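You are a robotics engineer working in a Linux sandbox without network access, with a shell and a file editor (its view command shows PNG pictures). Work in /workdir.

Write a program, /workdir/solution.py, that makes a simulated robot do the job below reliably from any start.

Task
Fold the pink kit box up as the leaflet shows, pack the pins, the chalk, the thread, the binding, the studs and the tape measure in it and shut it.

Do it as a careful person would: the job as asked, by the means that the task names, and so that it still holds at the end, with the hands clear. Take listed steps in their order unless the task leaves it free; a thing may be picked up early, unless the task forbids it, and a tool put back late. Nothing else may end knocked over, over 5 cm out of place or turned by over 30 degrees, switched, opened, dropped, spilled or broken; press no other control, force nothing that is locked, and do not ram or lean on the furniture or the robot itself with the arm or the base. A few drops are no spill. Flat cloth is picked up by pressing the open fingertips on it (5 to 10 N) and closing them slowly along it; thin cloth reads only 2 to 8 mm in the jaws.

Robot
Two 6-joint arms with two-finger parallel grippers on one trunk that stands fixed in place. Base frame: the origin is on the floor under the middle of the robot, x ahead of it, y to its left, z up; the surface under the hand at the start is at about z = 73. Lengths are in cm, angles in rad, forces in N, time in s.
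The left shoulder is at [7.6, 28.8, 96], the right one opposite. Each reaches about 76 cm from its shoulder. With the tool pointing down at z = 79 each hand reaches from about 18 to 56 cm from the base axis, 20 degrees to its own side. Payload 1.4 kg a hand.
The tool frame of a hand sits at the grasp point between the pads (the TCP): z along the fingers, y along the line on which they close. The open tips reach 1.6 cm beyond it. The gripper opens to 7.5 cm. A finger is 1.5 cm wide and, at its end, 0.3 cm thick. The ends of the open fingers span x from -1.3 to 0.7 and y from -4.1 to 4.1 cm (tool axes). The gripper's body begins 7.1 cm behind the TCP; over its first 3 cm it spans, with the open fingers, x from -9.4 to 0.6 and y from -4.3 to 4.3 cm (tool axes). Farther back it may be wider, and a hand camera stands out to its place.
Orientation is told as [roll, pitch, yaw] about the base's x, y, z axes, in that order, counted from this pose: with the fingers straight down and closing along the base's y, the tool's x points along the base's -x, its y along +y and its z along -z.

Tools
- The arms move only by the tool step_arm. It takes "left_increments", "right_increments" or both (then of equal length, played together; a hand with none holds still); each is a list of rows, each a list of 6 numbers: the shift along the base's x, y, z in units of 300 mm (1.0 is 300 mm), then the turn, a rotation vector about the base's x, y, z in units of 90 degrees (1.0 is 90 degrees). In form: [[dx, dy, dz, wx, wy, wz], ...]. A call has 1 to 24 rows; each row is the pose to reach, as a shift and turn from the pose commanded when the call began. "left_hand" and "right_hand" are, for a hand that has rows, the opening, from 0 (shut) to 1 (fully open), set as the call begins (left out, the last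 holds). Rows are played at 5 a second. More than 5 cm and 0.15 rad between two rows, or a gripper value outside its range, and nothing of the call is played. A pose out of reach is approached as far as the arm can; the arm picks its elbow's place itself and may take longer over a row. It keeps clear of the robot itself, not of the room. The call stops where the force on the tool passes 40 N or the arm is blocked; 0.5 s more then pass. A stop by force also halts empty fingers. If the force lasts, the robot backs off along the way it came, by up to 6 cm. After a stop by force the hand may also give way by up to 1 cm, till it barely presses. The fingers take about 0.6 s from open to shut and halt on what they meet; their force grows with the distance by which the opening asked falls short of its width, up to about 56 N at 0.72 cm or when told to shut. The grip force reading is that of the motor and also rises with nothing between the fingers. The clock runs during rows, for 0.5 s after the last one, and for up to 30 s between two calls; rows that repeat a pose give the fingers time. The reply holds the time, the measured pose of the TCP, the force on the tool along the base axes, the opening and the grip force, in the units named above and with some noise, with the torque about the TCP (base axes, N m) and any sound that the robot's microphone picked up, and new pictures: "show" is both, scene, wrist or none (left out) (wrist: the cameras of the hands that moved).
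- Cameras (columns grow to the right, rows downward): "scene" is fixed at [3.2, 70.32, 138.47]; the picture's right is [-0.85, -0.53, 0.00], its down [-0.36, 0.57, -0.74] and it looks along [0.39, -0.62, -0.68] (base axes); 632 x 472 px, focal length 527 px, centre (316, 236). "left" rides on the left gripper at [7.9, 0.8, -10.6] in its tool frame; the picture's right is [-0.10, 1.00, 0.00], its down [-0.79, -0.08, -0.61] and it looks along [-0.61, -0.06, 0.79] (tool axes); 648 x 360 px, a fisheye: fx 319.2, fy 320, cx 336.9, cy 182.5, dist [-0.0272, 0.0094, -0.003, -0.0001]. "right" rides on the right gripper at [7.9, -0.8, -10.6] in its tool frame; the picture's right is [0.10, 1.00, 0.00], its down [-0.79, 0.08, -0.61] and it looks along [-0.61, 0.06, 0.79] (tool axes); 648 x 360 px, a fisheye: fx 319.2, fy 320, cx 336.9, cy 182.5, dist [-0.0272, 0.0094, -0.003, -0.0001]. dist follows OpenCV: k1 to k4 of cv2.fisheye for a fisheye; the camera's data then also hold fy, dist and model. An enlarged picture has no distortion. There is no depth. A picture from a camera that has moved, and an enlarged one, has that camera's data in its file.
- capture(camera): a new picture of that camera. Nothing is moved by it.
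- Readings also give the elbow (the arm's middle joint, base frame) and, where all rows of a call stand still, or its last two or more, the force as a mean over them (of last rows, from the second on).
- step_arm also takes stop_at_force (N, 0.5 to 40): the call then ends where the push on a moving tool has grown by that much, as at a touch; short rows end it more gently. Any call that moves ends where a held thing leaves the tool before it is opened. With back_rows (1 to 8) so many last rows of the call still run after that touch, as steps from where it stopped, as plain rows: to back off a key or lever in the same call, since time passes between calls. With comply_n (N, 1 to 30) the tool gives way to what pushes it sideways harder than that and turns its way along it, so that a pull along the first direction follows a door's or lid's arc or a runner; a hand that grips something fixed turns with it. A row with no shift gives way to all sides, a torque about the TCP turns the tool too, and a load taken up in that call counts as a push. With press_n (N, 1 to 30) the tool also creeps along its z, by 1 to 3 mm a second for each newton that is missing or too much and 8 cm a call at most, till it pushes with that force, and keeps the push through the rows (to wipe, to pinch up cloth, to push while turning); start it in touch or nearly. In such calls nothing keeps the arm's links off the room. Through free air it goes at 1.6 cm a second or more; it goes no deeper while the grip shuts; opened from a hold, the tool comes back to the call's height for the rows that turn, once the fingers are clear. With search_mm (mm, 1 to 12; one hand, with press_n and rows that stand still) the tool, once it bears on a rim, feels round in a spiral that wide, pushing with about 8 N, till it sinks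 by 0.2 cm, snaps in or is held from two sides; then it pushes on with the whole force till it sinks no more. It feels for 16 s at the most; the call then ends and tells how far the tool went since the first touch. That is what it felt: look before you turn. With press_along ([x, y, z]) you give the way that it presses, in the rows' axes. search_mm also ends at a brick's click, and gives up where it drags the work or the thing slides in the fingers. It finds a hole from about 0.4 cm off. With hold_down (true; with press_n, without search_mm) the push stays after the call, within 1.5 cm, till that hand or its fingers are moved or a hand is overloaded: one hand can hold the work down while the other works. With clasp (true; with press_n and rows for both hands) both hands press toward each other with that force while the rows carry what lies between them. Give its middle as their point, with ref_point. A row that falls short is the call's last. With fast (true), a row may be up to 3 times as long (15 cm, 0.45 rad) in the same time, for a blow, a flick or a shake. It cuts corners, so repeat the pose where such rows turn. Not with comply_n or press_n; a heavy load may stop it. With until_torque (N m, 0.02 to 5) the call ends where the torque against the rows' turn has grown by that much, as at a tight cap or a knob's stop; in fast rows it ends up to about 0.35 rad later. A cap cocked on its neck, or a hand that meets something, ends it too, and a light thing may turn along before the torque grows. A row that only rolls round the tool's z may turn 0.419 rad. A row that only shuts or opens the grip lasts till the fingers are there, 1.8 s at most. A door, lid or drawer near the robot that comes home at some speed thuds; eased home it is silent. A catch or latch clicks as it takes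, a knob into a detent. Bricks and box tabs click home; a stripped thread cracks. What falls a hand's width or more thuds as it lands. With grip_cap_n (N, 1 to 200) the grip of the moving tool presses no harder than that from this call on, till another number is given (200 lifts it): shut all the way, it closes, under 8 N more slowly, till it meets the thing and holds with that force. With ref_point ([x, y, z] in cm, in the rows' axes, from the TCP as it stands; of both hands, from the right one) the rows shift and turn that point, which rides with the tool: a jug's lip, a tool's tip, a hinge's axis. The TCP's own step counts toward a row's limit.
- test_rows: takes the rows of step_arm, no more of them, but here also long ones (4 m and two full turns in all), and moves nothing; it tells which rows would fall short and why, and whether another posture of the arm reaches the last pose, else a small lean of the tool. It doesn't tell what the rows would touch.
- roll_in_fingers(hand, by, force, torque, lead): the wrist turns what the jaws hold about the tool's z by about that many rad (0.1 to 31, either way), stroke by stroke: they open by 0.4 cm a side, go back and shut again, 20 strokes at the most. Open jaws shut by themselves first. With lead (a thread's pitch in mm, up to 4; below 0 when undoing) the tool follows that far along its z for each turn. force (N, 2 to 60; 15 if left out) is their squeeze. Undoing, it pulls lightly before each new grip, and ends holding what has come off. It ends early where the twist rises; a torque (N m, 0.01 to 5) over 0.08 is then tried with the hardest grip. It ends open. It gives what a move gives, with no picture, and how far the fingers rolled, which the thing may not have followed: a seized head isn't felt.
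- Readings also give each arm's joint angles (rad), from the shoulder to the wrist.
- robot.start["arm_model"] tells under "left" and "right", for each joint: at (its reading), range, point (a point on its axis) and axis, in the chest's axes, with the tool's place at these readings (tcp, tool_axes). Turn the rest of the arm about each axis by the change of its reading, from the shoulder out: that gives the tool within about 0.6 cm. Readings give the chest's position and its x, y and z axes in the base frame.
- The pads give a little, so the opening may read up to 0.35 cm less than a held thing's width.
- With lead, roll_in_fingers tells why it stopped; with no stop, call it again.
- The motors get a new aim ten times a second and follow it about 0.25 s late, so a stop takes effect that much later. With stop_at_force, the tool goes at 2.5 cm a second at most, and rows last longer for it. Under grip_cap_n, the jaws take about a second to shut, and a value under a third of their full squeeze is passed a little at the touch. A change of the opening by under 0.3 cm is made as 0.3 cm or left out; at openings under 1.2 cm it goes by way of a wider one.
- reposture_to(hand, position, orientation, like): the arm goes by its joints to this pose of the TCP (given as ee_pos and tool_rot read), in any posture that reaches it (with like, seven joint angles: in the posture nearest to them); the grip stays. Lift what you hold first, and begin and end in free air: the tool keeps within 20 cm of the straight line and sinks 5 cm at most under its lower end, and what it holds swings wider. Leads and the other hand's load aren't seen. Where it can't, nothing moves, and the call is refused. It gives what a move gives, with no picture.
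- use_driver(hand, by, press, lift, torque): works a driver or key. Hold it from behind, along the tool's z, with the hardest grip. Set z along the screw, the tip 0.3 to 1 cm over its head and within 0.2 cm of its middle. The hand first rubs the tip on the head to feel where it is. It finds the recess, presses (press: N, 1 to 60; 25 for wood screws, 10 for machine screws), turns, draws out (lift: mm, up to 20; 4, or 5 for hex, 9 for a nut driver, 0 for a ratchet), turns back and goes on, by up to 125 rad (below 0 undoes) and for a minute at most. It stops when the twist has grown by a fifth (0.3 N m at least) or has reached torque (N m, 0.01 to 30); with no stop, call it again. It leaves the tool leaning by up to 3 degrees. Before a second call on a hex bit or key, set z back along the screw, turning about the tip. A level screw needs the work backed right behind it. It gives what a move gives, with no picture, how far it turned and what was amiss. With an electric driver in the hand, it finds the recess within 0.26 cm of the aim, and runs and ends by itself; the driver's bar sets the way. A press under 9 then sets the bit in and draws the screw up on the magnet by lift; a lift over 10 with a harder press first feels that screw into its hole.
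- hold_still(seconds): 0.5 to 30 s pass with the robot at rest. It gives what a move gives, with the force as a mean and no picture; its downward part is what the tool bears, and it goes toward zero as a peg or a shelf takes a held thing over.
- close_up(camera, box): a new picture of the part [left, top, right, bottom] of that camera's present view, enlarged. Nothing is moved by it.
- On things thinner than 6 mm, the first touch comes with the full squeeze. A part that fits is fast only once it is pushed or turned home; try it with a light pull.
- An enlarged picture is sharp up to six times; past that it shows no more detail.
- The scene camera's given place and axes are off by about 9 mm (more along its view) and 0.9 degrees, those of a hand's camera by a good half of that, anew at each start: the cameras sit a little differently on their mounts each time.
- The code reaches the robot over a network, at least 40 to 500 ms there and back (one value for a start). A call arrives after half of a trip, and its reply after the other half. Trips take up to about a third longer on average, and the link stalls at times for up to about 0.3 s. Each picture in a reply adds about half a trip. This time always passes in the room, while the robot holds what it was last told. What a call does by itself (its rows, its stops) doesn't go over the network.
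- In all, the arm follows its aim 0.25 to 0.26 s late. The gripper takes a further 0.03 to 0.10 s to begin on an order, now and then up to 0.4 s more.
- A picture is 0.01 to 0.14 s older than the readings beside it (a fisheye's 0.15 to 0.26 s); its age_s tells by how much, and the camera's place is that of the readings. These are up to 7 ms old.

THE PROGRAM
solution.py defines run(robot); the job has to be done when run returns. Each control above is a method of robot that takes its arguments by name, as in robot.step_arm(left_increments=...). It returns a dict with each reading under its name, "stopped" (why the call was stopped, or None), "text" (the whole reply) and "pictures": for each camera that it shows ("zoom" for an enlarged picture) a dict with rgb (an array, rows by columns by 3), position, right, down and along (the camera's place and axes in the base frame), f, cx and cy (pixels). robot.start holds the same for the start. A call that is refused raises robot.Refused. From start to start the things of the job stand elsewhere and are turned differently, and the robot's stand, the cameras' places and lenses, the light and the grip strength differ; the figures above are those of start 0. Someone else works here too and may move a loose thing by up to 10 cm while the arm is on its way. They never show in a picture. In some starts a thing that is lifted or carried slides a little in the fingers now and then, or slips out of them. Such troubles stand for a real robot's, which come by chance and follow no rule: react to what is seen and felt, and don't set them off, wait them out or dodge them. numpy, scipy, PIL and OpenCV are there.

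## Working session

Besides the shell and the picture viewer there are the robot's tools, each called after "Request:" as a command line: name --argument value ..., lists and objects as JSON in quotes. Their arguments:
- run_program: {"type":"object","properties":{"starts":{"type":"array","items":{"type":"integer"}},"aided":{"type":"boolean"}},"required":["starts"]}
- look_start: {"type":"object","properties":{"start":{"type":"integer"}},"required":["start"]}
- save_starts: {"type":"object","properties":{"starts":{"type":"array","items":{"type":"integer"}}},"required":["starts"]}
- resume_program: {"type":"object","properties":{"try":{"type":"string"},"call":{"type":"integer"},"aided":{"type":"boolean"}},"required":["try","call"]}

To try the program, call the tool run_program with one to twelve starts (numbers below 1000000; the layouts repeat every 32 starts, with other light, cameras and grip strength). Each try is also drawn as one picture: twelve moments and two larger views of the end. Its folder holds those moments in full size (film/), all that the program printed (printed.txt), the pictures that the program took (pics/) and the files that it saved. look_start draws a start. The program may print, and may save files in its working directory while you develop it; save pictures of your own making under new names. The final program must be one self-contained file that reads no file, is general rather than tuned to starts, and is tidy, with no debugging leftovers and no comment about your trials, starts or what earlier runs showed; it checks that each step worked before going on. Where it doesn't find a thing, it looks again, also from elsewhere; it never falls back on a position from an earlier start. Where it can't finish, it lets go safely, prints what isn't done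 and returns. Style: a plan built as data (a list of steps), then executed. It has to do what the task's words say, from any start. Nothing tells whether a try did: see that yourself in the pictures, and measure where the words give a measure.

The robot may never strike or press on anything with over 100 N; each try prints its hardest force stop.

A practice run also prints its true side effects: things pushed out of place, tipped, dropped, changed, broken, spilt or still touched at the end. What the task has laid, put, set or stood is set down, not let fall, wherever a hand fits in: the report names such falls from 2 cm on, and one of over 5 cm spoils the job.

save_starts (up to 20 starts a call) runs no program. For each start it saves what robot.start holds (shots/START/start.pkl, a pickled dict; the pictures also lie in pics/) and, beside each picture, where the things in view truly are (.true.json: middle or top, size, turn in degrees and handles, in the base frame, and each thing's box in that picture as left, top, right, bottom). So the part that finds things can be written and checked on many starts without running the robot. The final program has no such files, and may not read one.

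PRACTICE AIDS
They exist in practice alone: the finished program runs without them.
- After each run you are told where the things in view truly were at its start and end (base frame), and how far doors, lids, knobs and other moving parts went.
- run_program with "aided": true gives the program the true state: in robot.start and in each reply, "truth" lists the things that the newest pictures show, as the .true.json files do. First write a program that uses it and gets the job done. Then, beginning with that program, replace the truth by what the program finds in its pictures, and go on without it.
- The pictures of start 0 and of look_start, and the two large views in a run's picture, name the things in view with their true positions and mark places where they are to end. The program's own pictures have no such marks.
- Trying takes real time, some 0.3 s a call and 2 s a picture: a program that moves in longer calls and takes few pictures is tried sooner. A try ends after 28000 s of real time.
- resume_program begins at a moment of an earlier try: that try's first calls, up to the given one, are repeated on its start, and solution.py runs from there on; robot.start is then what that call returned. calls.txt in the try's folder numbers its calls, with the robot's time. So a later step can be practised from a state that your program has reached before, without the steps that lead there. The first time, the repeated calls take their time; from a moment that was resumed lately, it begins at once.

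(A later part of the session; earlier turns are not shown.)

```bash
cd /workdir/src; cat e_room.py; cat g_site.py
```

```text
# ---------------------------------------------------------------- the table and what is on it

@dataclass(frozen=True)
class Thing:
    """Something to pack: its size, its colour as log_colour gives it, and its place in the box."""
    size: tuple
    round: bool
    colour: tuple
    slot: tuple

    def gap(self, spot, points):
        """How far points lie beside the thing when it is at this spot."""
        half = np.array(self.size[:2]) / 2
        rounding = half[0] * self.round
        return box_distance(abs(carried(np.linalg.inv(lying(spot)), points)[:, :2]) - half + rounding) - rounding


THINGS = {
    'pins': Thing((5.4, 3.6, 1.8), False, (-0.35, 0.53), (-6.1, -3.2)),
    'chalk': Thing((5.0, 4.0, 1.7), False, (0.28, -1.25), (5.85, 3.7)),
    'thread': Thing((5.6, 3.8, 1.9), False, (-0.5, -0.53), (5.95, -3.2)),
    'binding': Thing((5.4, 3.4, 1.8), False, (0.48, 0.55), (-6.2, 3.7)),
    'studs': Thing((4.5, 4.5, 1.8), True, (-0.65, -0.02), (-0.1, -3.2)),
    'tape measure': Thing((4.8, 4.8, 1.8), True, (1.15, -0.12), (-0.3, 3.7))}
GREY = np.array([0.08, -0.06])
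BOARD = 0.9
# Nearer to the robot than this the table may end, and a wooden floor is hard to tell from it.
FRONT = 28

CELL, CORNER = 0.5, np.array([-10.0, -70.0])
PLANE = np.stack(np.meshgrid(CORNER[0] + CELL * np.arange(220), CORNER[1] + CELL * np.arange(320), TABLE, indexing='ij'), -1)[:, :, 0]


def painted(polygons):
    """A map of the table's cells that lie in any of these convex polygons."""
    mask = np.zeros(PLANE.shape[:2], np.uint8)
    for polygon in polygons:
        cells = ((np.asarray(polygon)[:, :2] - CORNER) / CELL)[:, ::-1]
        cv2.fillConvexPoly(mask, cv2.convexHull(np.round(16 * cells).astype(np.int32)), 1, shift=4)
    return mask > 0


def signed_distance(mask):
    return CELL * (ndimage.distance_transform_edt(~mask) - ndimage.distance_transform_edt(mask))


def grown(mask, by):
    """The mask widened by so many cm, or narrowed if that is negative."""
    return signed_distance(mask) <= by if mask.any() else mask


def solid(mask, radius):
    """The mask without its specks and streaks, but with its corners."""
    return mask & grown(grown(mask, -radius), 1.6 * radius)


def lookup(chart, points):
    cells = np.moveaxis((points[..., :2] - CORNER) / CELL, -1, 0)
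    return ndimage.map_coordinates(chart, cells, order=1, mode='nearest')


def outlines(frames):
    return [carried(T, [(*corner, 0) for corner in BLANK[name].outline]) for T, name in zip(frames, PANELS)]


def likely_spots(view, image, angles, near, count=4):
    """The spots at which the box, folded like this, best matches the pink in a picture."""
    evidence = np.nan_to_num(sample(image, view.project(PLANE)) - 0.5).astype(np.float32)
    middle = np.array(PLANE.shape[:2]) // 2
    matches = []
    for yaw in range(-180, 180, 4):
        shapes = [view.origin + (p - view.origin) * (view.origin[2] - TABLE) / (view.origin[2] - p[:, 2:])
                  for p in outlines(lying((*near, yaw)) @ fold(angles))]
        shadow = painted([p[:, :2] - near + PLANE[tuple(middle)][:2] for p in shapes]).astype(np.uint8)
        kernel = (shadow - 0.5 * (cv2.dilate(shadow, np.ones((9, 9))) - shadow)).astype(np.float32)
        scores = cv2.filter2D(evidence, -1, kernel, borderType=cv2.BORDER_CONSTANT)
        matches.append((scores.max(), *PLANE[np.unravel_index(scores.argmax(), scores.shape)][:2], yaw))
    spots = []
    for _, *spot in sorted(matches, reverse=True):
        if all(abs(wrap(spot[2] - other[2])) > 20 for other in spots):
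            spots.append(np.array(spot))
    return spots[:count]


def thing_corners(thing, spot, foot):
    rim = polar(np.arange(0, 360, 15)) if thing.round else np.array([(1, 1), (1, -1), (-1, -1), (-1, 1)])
    return carried(lying(spot), [(*xy, foot + z) for xy in rim * thing.size[:2] / 2 for z in (0, thing.size[2])])


def patches_of(rgb, thing):
    """The pixels of the largest patches of a thing's colour; first where it is full, then also where glare pales it."""
    *colours, bright = log_colour(rgb)
    colours, hue = np.stack(colours, -1) - GREY, thing.colour - GREY
    strength, aside = colours @ hue / (hue @ hue), abs(colours @ (unit(hue)[::-1] * (1, -1)))
    shaded_pink = (colours[..., 0] > 0.3) & (abs(colours[..., 1]) < 0.2) & ((colours[..., 0] < 0.75) | (bright < 4.2))
    for core, rim, spread in ((0.62, 0.48, 12), (0.52, 0.33, 90)):
        mask = ndimage.binary_opening((strength > core) & (aside < 0.17) & ~shaded_pink, np.ones((2, 2)))
        mask = ndimage.binary_dilation(mask, iterations=spread, mask=(strength > rim) & (aside < 0.24) & ~shaded_pink)
        labels, count = ndimage.label(ndimage.binary_dilation(mask, iterations=3))
        for label in 1 + np.argsort(-np.bincount(labels[mask], minlength=count + 1)[1:])[:3]:
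            yield np.argwhere(mask & (labels == label))[:, ::-1]


def find_thing(view, thing, foot_at):
    """Fit a thing to patches of its colour till one fits well; a list of (miss in cm, spot, height of its foot)."""
    ways, grid, fits = polar(np.arange(0, 360, 10)), PLANE[::2, ::2].reshape(-1, 3) + 2 * UP, []
    grid_pixels = view.project(grid)
    for pixels in patches_of(view.rgb, thing):
        if len(pixels) < 25 or not view.shows(pixels).all():
            continue
        extents = (pixels @ ways.T).max(0) + 0.5
        place = grid[norm(grid_pixels - (pixels.min(0) + pixels.max(0)) / 2).argmin()]
        if norm(place[:2]) > 80 or unit(view.origin - place)[2] < 0.35:
            continue
        foot, scale = foot_at(place), norm(place - view.origin) / view.focal[0]

        def misses(spot):
            """The patch should reach as far as the whole thing, but its sides may be too dark to show their colour."""
            reach = view.project(thing_corners(thing, spot, foot)) @ ways.T - extents
            top, whole = reach[1::2].max(0), reach.max(0)
            return scale * (0.85 * (np.maximum(top, 0) + np.minimum(whole, 0)) + 0.15 * whole)

        fit = min((least_squares(misses, (*place[:2], yaw), loss='cauchy', f_scale=0.12, x_scale=(1, 1, 20), max_nfev=20)
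                   for yaw in ((0,) if thing.round else (0, 45, 90, 135))), key=lambda fit: fit.cost)
        if norm(fit.x[:2] - place[:2]) < 4:
            fits.append((abs(fit.fun).mean(), fit.x, foot))
            if fits[-1][0] < 0.1:
                break
    return sorted(fits, key=lambda fit: fit[0])


class Room:
    """Maps of the table top, of the board on it, and of everything taller."""

    def __init__(self, sights, frames, places):
        card = painted(outlines(frames))
        wood, other = np.zeros((2, *card.shape), bool)
        for view, hidden in sights:
            bare, cluttered = self.read(view, hidden, card, wood)
            wood, other = wood | bare, other | cluttered
        tray = painted([places] if len(places) else [])
        self.board = solid(~wood & ~grown(card, 0.5) & grown(tray, 8), 2) | grown(tray, 3)
        table = painted([PLANE[wood | self.board | painted(outlines(frames)[:1])]])
        before = np.logical_or.accumulate(table[::-1])[::-1] & ~np.logical_or.accumulate(grown(table, -3))
        tall = solid((other | ~table) & ~wood & ~card & ~before & ~grown(self.board, 1), 1.5)
        edge = tall & (PLANE[..., 0] < FRONT) & (abs(PLANE[..., 1]) < 42)
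        tall = ndimage.binary_propagation(grown(tall & ~edge, -5), mask=tall & ~edge)
        self.to_edge = -signed_distance(table & ~np.logical_or.accumulate(edge[::-1])[::-1])
        self.to_unproven = -signed_distance(painted([PLANE[card | self.board]]))
        self.to_board = signed_distance(self.board)
        self.to_tall = signed_distance(tall)

    @staticmethod
    def read(view, hidden, card, known):
        """The cells that one picture shows to be bare table top, and those it shows to be something else."""
        pixels = view.project(PLANE)
        red, blue, bright = (sample(np.where(hidden, np.nan, layer), pixels) for layer in log_colour(view.rgb))
        seen = (unit(view.origin - PLANE)[..., 2] > 0.4) & (bright > 4.6)
        around = (grown(card, 6) | known) & ~grown(card, 1)
        wooden = seen & around & (red > 0.1) & (red < 0.4) & (blue < -0.18)
        if wooden.sum() < 100:
            return np.zeros_like(card), np.zeros_like(card)
        alike = (abs(red - np.median(red[wooden])) < 0.07) & (abs(blue - np.median(blue[wooden])) < 0.085)
        labels, count = ndimage.label(grown(seen & alike & (np.hypot(*np.gradient(bright)) < 0.12), -1.5))
        far = (labels > 0) & (PLANE[..., 0] > FRONT)
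        areas, beside, behind, old = (np.bincount(labels[mask], minlength=count + 1) for mask in (labels > 0, around, around & far, known))
        table = (areas > 0) & ((areas > 2000) & (beside > 50) | (old > areas / 2))
        return grown(table[labels] | far & (behind > 20)[labels], 2), (bright > 4.6) & ~alike

    def gap(self, middles, radii, load):
        """The gap between balls and the surroundings, with things of this height on the board."""
        over_board = np.maximum(lookup(self.to_board, middles), middles[..., 2] - TABLE - BOARD - load)
        return (np.minimum(lookup(self.to_tall, middles), over_board) - radii).min(-1)



# ---------------------------------------------------------------- hands on the card

@dataclass(frozen=True)
class Section:
    """An upright plane across a crease, in the box's frame: u runs outward from the origin, v up from the table.

    The jaws close within this plane, the camera is on one side of it, and the tool may be pitched out of it.
    """
    origin: tuple
    outward: tuple
    facing: int = 1
    pitch: float = 0

    @classmethod
    def across(cls, crease, facing, pitch=0, along=0.0):
        """At a crease of the flat blank, shifted along it toward the camera's side."""
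        panel = BLANK[crease]
        return cls(tuple(panel.hinge + along * facing * np.array(panel.outward)[::-1] * (-1, 1)), panel.outward, facing, pitch)

    def vector(self, uv):
        return np.array((*self.outward, 0.0)) * uv[0] + UP * uv[1]

    def tip(self, uv, tilt, off=0.0, force=(0, 0), bearing=None):
        """The wrist tilted outward, and at uv the point between the fingertips, or that off cm farther out.

        The force acts there too, unless bearing says how far out it does.
        """
        axes = axes_of(self.vector(-polar(90 - tilt)), self.facing * np.cross(UP, self.vector((1, 0)))) @ rot(Y, self.pitch)
        place = (*self.origin, 0) + self.vector(uv - off * polar(-tilt)) - TIP * axes[:, 2]
        outer = axes[:, 1] @ self.vector(polar(-tilt))
        return Aim(pose(place, axes), self.vector(force), np.array([0, outer * (off if bearing is None else bearing), TIP]))

    def grip(self, angle, radius, press=0):
        """Holding by its faces a flap that stands at this angle, and pressing its crease onto the table."""
        aim = self.tip((0, CARD / 2) + radius * polar(angle), 90 - angle, force=(0, -press))
        return replace(aim, point=((*self.origin, 0) - aim.pose[:3, 3]) @ aim.pose[:3, :3])


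@dataclass(frozen=True)
class Grasp:
    """The left hand taking a flap of this length, at rest at this angle, by its faces."""
    section: Section
    length: float
    rest: float

    @property
    def tilt(self):
        return float(np.clip(66 - self.rest, 0, 40))

    @property
    def overlap(self):
        lowest = 0.45 + 0.75 * abs(np.sin(np.radians(self.section.pitch)))
        return min(2.2, (self.length * polar(self.rest)[1] - lowest) / polar(self.tilt)[0])

    @property
    def radius(self):
        return self.length - self.overlap - 0.3 * min(1, abs(90 - self.tilt - self.rest) / 28)

    def scoop(self, out, width=3.3):
        """The outer finger reaching under the flap's edge, so far out from it."""
        tip = self.length * polar(self.rest) - self.overlap * polar(90 - self.tilt) + (0.15 + out, 0)
        return self.section.tip(tip, self.tilt, width / 2)

    def at(self, angle, press=0):
        return self.section.grip(angle, self.radius, press)

    def above(self):
        return self.scoop(1.1).backed(6)

    def aims(self):
        return [self.above(), self.scoop(1.1), self.at(90 - self.tilt, 4)]

    def take(self, rig):
        """From above, close the jaws on the flap."""
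        if self.overlap < 0.4:
            raise Trouble('the flap lies too flat')
        rig.follow('left', [self.scoop(1.1).backed(3)], pace=1.5, width=3.3, free=True)
        rig.follow('left', [self.scoop(1.1), self.scoop(0.1)], pace=0.7)
        rig.follow('left', [self.scoop(0.1, 1.5)], width=1.5, cap=40)
        rig.follow('left', [self.at(90 - self.tilt)], pace=0.6, width=0, rest=4)
        rig.feel_card('the flap is not between the jaws')

    def swing(self, rig, start, end):
        rig.follow('left', [self.at(angle, 5) for angle in np.linspace(start, end, int(abs(end - start) / 6) + 2)])
        rig.feel_card('the flap has slipped out')

    def let_go(self, rig, angle, rest):
        """Open as far as the flap springs back from this angle, and draw off it."""
        rig.follow('left', [self.at(angle)], pace=0.8)
        rig.grip('left', max(3, 2 * self.length * abs(polar(angle - rest)[1]) + 1.2), rest=3)
        rig.follow('left', [self.at(angle).backed(6)], pace=2, rest=2)


PITCHES = 0, 10, -10, 20, -20, 30, -30


# ---------------------------------------------------------------- where to work

EASY, FIT = 2.0, 0.7
# The share of an aim's force that must be reached; the right hand only holds down.
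NEEDED = {'left': 1.0, 'right': 0.68}
LIFTED = 17
BEAM_MARGIN = 1.3


def merit(rating):
    """What it is worth, in terms of a route's cost, that the step at hand is rated so."""
    return np.where(rating > 0, np.interp(rating, (0, FIT, EASY), (-600, 0, 90)), -np.inf)


@dataclass(frozen=True)
class Way:
    """A way to do a step: its choice, the aims in the box's frame that the hands must reach, and its drawback.

    With points to hold, the right hand presses the box down at one of them, in a stance found for the purpose.
    With the poses of the card's panels, a wrist that comes low has to keep clear of them,
    and they have to keep out of the room that is wanted: balls (x, y, z, radius) in the base frame.
    Card that rises high passes through the swept points, which have to keep clear of the robot's beam.
    """
    choice: object
    left: list = ()
    right: list = ()
    drawback: float = 0
    hold: list = ()
    stance: Aim = None
    card: np.ndarray = None
    room: list = ()
    swept: list = ()


class Site(Rig):
    """The rig, with the means to judge where the box should lie and to bring it there."""

    def __init__(self, robot):
        super().__init__(robot)
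        self.tries, self.misses, self.hindrances = Counter(), Counter(), []

    def lenience(self, step):
        """The degrees by which a fold may fall short, once doing it again has not helped."""
        return 3 * max(0, self.tries[step] - 1)
< truncated lines 318-337 >
...limits += [10 * joint_room(q - offsets) + 0.7, self.trunk_room(hand, q - offsets) - 0.3, MAX_LEAN + 0.7 - NEEDED[hand] * lean]
        ease[near] = np.min(limits, 0)
        return ease

    def wrist_ease(self, hand, T, frames, card):
        """How well the wrist's motor clears the table, the surroundings and the card, with the box at each of the frames."""
        motor = motor_balls(hand, *chain(hand, joints(hand, T))[1:])
        local = carried(np.linalg.inv(frames), motor)
        gaps = np.minimum(card_gap(card, local), local[..., 2]).min(-1) - MOTOR
        return np.minimum(gaps - 0.5, self.room_gap(motor, MOTOR))

    def rate(self, way, frames, bar=0):
        """The least ease along a way, for the box lying at each of the frames; exact only where above the bar."""
        rating = np.full(len(frames), EASY)
        if len(way.hold):
            rating = np.minimum(rating, (68 - norm((carried(frames, way.hold) - SHOULDER['right'])[..., :2]).min(-1)) / 4)
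        if len(way.swept):
            rating = np.minimum(rating, beam_gap(carried(frames, way.swept)).min(-1) - BEAM_MARGIN)
        if len(way.room):
            rating = np.minimum(rating, (card_gap(way.card, carried(np.linalg.inv(frames), way.room[:, :3])) - way.room[:, 3]).min(-1))
        for hand in HANDS:
            for aim in getattr(way, hand)[::-1]:
                alive = rating > bar
                if alive.any():
                    rating[alive] = np.minimum(rating[alive], self.ease(hand, aim.within(frames[alive])))
                    if way.card is not None and aim.pose[2, 2] > -0.75:
                        alive = rating > bar
                        rating[alive] = np.minimum(rating[alive], self.wrist_ease(hand, frames[alive] @ aim.pose, frames[alive], way.card))
        return rating

    def rate_best(self, ways, frames):
        """For each of the frames, the rating of the best of these ways, less its drawback; 0 if none will do."""
        best = np.zeros(len(frames))
        for way in ways:
            best = np.maximum(best, (1 - way.drawback) * self.rate(way, frames, best / (1 - way.drawback)))
        return best

    def find_stance(self, way, angles, frame):
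        """How well the right hand can hold the box down clear of the card and the left arm, and the aim for it."""
        which, swing, tilt, roll = np.array(list(product(range(len(way.hold)), range(-60, 61, 20), range(10, 60, 9),
                                                         range(-120, 121, 30)))).T
        tips = carried(frame, way.hold)[which]
        ahead = tips - SHOULDER['right']
        ahead = np.c_[polar(np.degrees(np.arctan2(ahead[:, 1], ahead[:, 0])) + swing), 0 * swing]
        axes = axes_of(ahead * polar(tilt)[:, 1:] - UP * polar(tilt)[:, :1], -ahead) @ rot(UP, roll[:, None])
        aim = Aim(pose(tips - TIP * axes[..., 2], axes), -14 * UP)
        rating = np.minimum(self.ease('right', aim), self.ease('right', aim.shifted(8 * UP)))
        for refused in self.refused:
            rating[norm(balls('right', aim.pose) - balls('right', refused)).max(-1) < 5] = 0
        alive = np.flatnonzero(rating > 0)
        poses = np.linalg.inv(frame) @ aim.pose
        rating[alive] = np.minimum(rating[alive], 1.3 * (body_gap(poses[alive], angles, 0) - 0.5))
        gap = np.where(rating > 0, 6.0, 0)
        for left in way.left:
            alive = np.flatnonzero(gap > 0)
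            pressing = chain('right', replace(aim, pose=aim.pose[alive]).command('right'))[0]
            gap[alive] = np.minimum(gap[alive], arms_gap('right', np.array([aim.pose[alive], pressing]), frame @ left.pose).min(0))
        rating = np.minimum(rating, gap / 2)
        best = np.argmax(np.minimum(rating, 1.3) + gap / 8 - tilt / 200 - 0.03 * which - 9 * (rating <= 0))
        return rating[best], Aim(poses[best])

    def choose(self, ways, frame):
        """The best of these ways for the box lying there, and its rating."""
        rated = [((1 - way.drawback) * self.rate(way, frame[None])[0], way) for way in ways]
        best = 0, None
        for rating, way in sorted(rated, key=lambda pair: -pair[0])[:3]:
            if rating > best[0] and len(way.hold):
                ease, stance = self.find_stance(way, self.belief.angles, frame)
                rating, way = min(rating, ease), replace(way, stance=stance)
            if rating > best[0]:
                best = rating, way
        return best

    def leeway(self, spots):
        """For the box at each of the spots: its gap to the surroundings, or its want of support."""
        rim = rim_points(fold(self.belief.angles))
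        hull = cv2.convexHull(rim[:, :2].astype(np.float32))[:, 0]
        outline = np.r_[rim[::20], np.c_[hull, 0 * hull[:, 0]]]
        floor = np.c_[np.r_[[(0, 0)], BLANK['floor'].outline], np.zeros(5)]
        strays = [norm(PLANE[..., :2] - spot[:2]) - 5 for name, (spot, foot) in self.things.items() if not foot and name not in self.packed]
        clear = np.min([self.room.to_board, self.room.to_tall, norm(PLANE[..., :2]) - 14, *strays], 0)
        high = rim[rim[:, 2] > 6.3][::4]
        return np.concatenate([np.min([lookup(clear, carried(frames, outline)).min(-1),
                                       beam_gap(carried(frames, high)).min(-1, initial=np.inf) - BEAM_MARGIN,
                                       (lookup(self.room.to_edge, carried(frames, floor)) - (7, -3, -3, -3, -3)).min(-1)], 0)
                               for frames in map(lying, np.array_split(spots, 40))])

    def approach(self, hand, aim, width, way):
        """Fly to an aim over the box and look from there; follow the box if it has moved."""
        if not self.arms[OTHER[hand]].aim.force.any():
            self.park(OTHER[hand])
        for _ in range(3):
            self.fly(hand, aim.within(self.frame).pose, width, floor=3)
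            shift = self.look(hand)
            if shift > 1 and self.rate(way, self.frame[None])[0] <= 0:
                raise Trouble('the box has moved out of reach')
            if shift < 2:
                return
        raise Trouble('the box does not lie still')

    def hold_down(self, way, force):
        """Press the box onto the table with the right hand's shut fingers."""
        self.approach('right', way.stance.shifted(8 * UP), 0, way)
        self.follow('right', [way.stance.shifted(3 * UP), way.stance.shifted(1.8 * UP)], pace=1.8, free=True)
        try:
            self.follow('right', [way.stance, replace(way.stance, force=-force * UP)], pace=0.5)
        except Halted:
            if norm((self.local('right') - way.stance.pose)[:3, 3]) > 3:
                raise
            self.move('right', [Aim(self.tool('right'), -0.75 * force * UP)], pace=0.5)

    def rehearse(self, way):
        """Ask the robot whether the left arm can go this way beside the right one."""
        aims = [replace(aim, pose=self.belief.read_tool('left', aim.pose)) for aim in (aim.within(self.frame) for aim in way.left)]
        commands = np.array([chain('left', aim.command('left'))[0] for aim in aims])
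        if 'other arm' in self.call('test_rows', left_increments=as_rows(self.arms['left'].command, commands))['text']:
            raise Hindered('the arms would meet')

    def lift_holder(self, way):
        """Lift the right hand off the card, as high as the left arm leaves room for."""
        aims = [way.stance.shifted(height * UP) for height in range(3, 9)]
        clear = arms_gap('right', self.frame @ stacked(aims[1:]), self.tool('left')) > 3
        self.follow('right', [way.stance, aims[clear.cumprod().sum()]], pace=2)

    def handles(self):
        """The ways to move the box: by a side that stands up, or else by the fingertips pressed on its floor."""
        angles, ways = self.belief.angles, []
        for side, facing, pitch in product(('left side', 'right side'), (1, -1), PITCHES):
            grasp = Grasp(Section.across(side, facing, pitch, 1), WALL, angles[side])
            if grasp.rest > LIFTED and body_gap(grasp.at(90).pose, angles, CARD, [side]) > 0.6:
                ways.append(Way((side, grasp), [grasp.at(90).backed(6), grasp.at(90)], drawback=abs(pitch) / 100))
        if max(angles['left side'], angles['right side']) < 45:
            for y, turn in product((-5, 5), range(0, 360, 90)):
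                drag = Section((0, y), tuple(polar(turn))).tip((0, CARD), 0, force=(0, -9))
                ways.append(Way(None, [drag.shifted(7 * UP), drag], drawback=0.5))
        return ways

    def routes(self, handles):
        """A grid of free spots, and the cheapest route to each: nodes count the spots unheld, then held by each handle."""
        here = self.belief.spot
        offsets = np.stack(np.meshgrid(np.arange(-40, 41, 2), np.arange(-60, 61, 2), np.arange(-180, 180, 6), indexing='ij'), -1)
        spots, away = here + offsets, norm(offsets * (1, 1, 0.4))
        inside = (away == 0) | (spots[..., 0] > 18) & (norm(spots[..., :2] - SHOULDER['left'][:2]) < 66)
        leeway = np.full(inside.shape, -np.inf)
        leeway[inside] = self.leeway(spots[inside])
        free = leeway > np.minimum(1.0, leeway[away == 0] - 0.8 + 0.15 * away)
        index = np.where(free, np.cumsum(free).reshape(free.shape) - 1, -1)
        spots, leeway, frames, count, start = spots[free], leeway[free], lying(spots[free]), free.sum(), index[away == 0][0]

        def links(starts, ends, efforts):
            return sparse.csr_matrix((efforts * np.ones(len(starts)), (starts, ends)), (count, count))

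        moves = [m for m in product((-1, 0, 1), repeat=3) if m > (0, 0, 0)]
        padded = np.pad(np.pad(index, ((1, 1), (1, 1), (0, 0)), constant_values=-1), ((0, 0), (0, 0), (1, 1)), 'wrap')
        pairs = [np.c_[np.arange(count), np.roll(padded, np.negative(m), (0, 1, 2))[1:-1, 1:-1, 1:-1][free],
                       np.full(count, round(10 * norm(np.array(m) * (2, 2, 1.5))))] for m in moves]
        a, b, length = np.concatenate([pair[pair[:, 1] >= 0] for pair in pairs], dtype=np.int32).T
        blocks = [[links([], [], 0)] * (len(handles) + 1) for _ in range(len(handles) + 1)]
        for layer, way in enumerate(handles, 1):
            ease = self.rate(way, frames)
            strain = 1 + 2 * way.drawback + 0.8 * np.maximum(0, 4.2 - leeway) ** 2 + np.maximum(0, 1.5 - ease)
            ok = (ease[a] > 0.4) & (ease[b] > 0.4) & (bool(way.choice) | (spots[a, 2] == spots[b, 2]))
            stops = np.flatnonzero(ease > 0.4)
            takes = stops[self.rate(Way(None, way.choice[1].aims() if way.choice else []), frames[stops]) > 0.25]
            slides = links(a[ok], b[ok], length[ok] / 40 * (strain[a[ok]] + strain[b[ok]]))
            blocks[layer][layer], blocks[layer][0] = slides + slides.T, links(stops, stops, 1)
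            blocks[0][layer] = links(takes, takes, 60 if way.choice else 120)
        cost, came = dijkstra(sparse.bmat(blocks, 'csr'), indices=start, return_predecessors=True)
        return spots, cost[:count] + 8 * np.maximum(0, 4 - leeway) + 20 * np.maximum(0, FRONT + 1 - spots[:, 0]), came

    def best_spot(self, spots, cost, steps):
        """The worth and number of the spot that suits the first of these steps, and as many of the next as may be."""
        frames, angles = lying(spots), self.belief.angles
        ways, alive = steps[0].ways(self, angles), np.flatnonzero(np.isfinite(cost))
        worth = np.full(len(spots), -np.inf)
        worth[alive] = -cost[alive] - 500 * self.balked(steps[0], spots[alive])
        for k, step in enumerate(steps[:6]):
            rating = self.rate_best(step.ways(self, angles), frames[alive])
            worth[alive] += np.interp(rating, (0, FIT, EASY), (0, 70, 90)) if k else merit(rating)
            alive, angles = alive[rating > 0.5 * FIT], {**angles, **step.outcome}
        best = -np.inf, None
        for _ in range(25):
            spot = worth.argmax()
            if worth[spot] <= best[0]:
                break
            with_holder = worth[spot] + merit(self.choose(ways, frames[spot])[0]) - merit(self.rate_best(ways, frames[[spot]])[0])
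            if with_holder > best[0]:
                best = with_holder, spot
            worth[norm(np.c_[spots[:, :2] - spots[spot, :2], wrap(spots[:, 2] - spots[spot, 2]) / 3]) < 5] = -np.inf
        return best

    def first_leg(self, steps):
        """The handle and the spots for the first part of the way to a better place, or nothing if there is none."""
        handles = self.handles()
        spots, cost, came = self.routes(handles)
        nodes = [self.best_spot(spots, cost, steps)[1]]
        if nodes[0] is None:
            raise Trouble('there is no place at which it can be done')
        while came[nodes[-1]] >= 0:
            nodes.append(came[nodes[-1]])
        layers, places = np.divmod(nodes[-2::-1], len(spots))
        if len(layers):
            path = spots[places[:layers.argmin()]]
            path[:, 2] = np.unwrap(path[:, 2], period=360)
            path[1:-1] = (path[:-2] + path[1:-1] + path[2:]) / 3
            return handles[layers[0] - 1], path

    def slide(self, handle, path):
        """Slide the box over the table through these spots."""
        planned = self.belief.spot.copy()
        side, grasp = handle.choice or (None, None)
        self.approach('left', grasp.above() if grasp else handle.left[0], 3.3 if grasp else 6, handle)
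        shift = self.belief.spot - planned
        if norm(shift * (1, 1, 0.3)) > 2:
            return
        frames = lying(path + np.linspace(1, 0, len(path))[:, None] * shift)
        if grasp:
            grasp = replace(grasp, rest=self.belief.angles[side])
            grasp.take(self)
            grasp.swing(self, 90 - grasp.tilt, 90)
            self.move('left', [grasp.at(90, 0.5).within(T) for T in frames], pace=2)
            self.belief.expect_spot(path[-1])
            self.belief.expect({side: max(grasp.rest, 50)}, 4)
            grasp.let_go(self, 90, self.belief.angles[side])
        else:
            above, drag = handle.left
            self.follow('left', [drag.shifted(1.2 * UP), drag.shifted(0), drag], pace=0.5)
            pulls = 4 * unit(np.diff(frames[:, :3, 3], axis=0))
            self.move('left', [replace(drag.within(T), force=drag.force + pull) for T, pull in zip(frames[1:], pulls)], pace=1, rest=2)
            self.belief.expect_spot(path[-1], 2)
            self.follow('left', [drag.shifted(0), above], pace=1.5)
        self.look('left', 'scene')

    def prepare(self, steps):
        """Bring the box to where the first of these steps can be done, and return the way to do it."""
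        for _ in range(7):
            rating, way = self.choose(steps[0].ways(self, self.belief.angles), self.frame)
            leg = (rating < FIT or self.balked(steps[0], self.belief.spot)) and self.first_leg(steps)
            if not leg:
                break
            self.slide(*leg)
        if way is None:
            raise Trouble('the box does not lie where it can be worked on')
        return way
```

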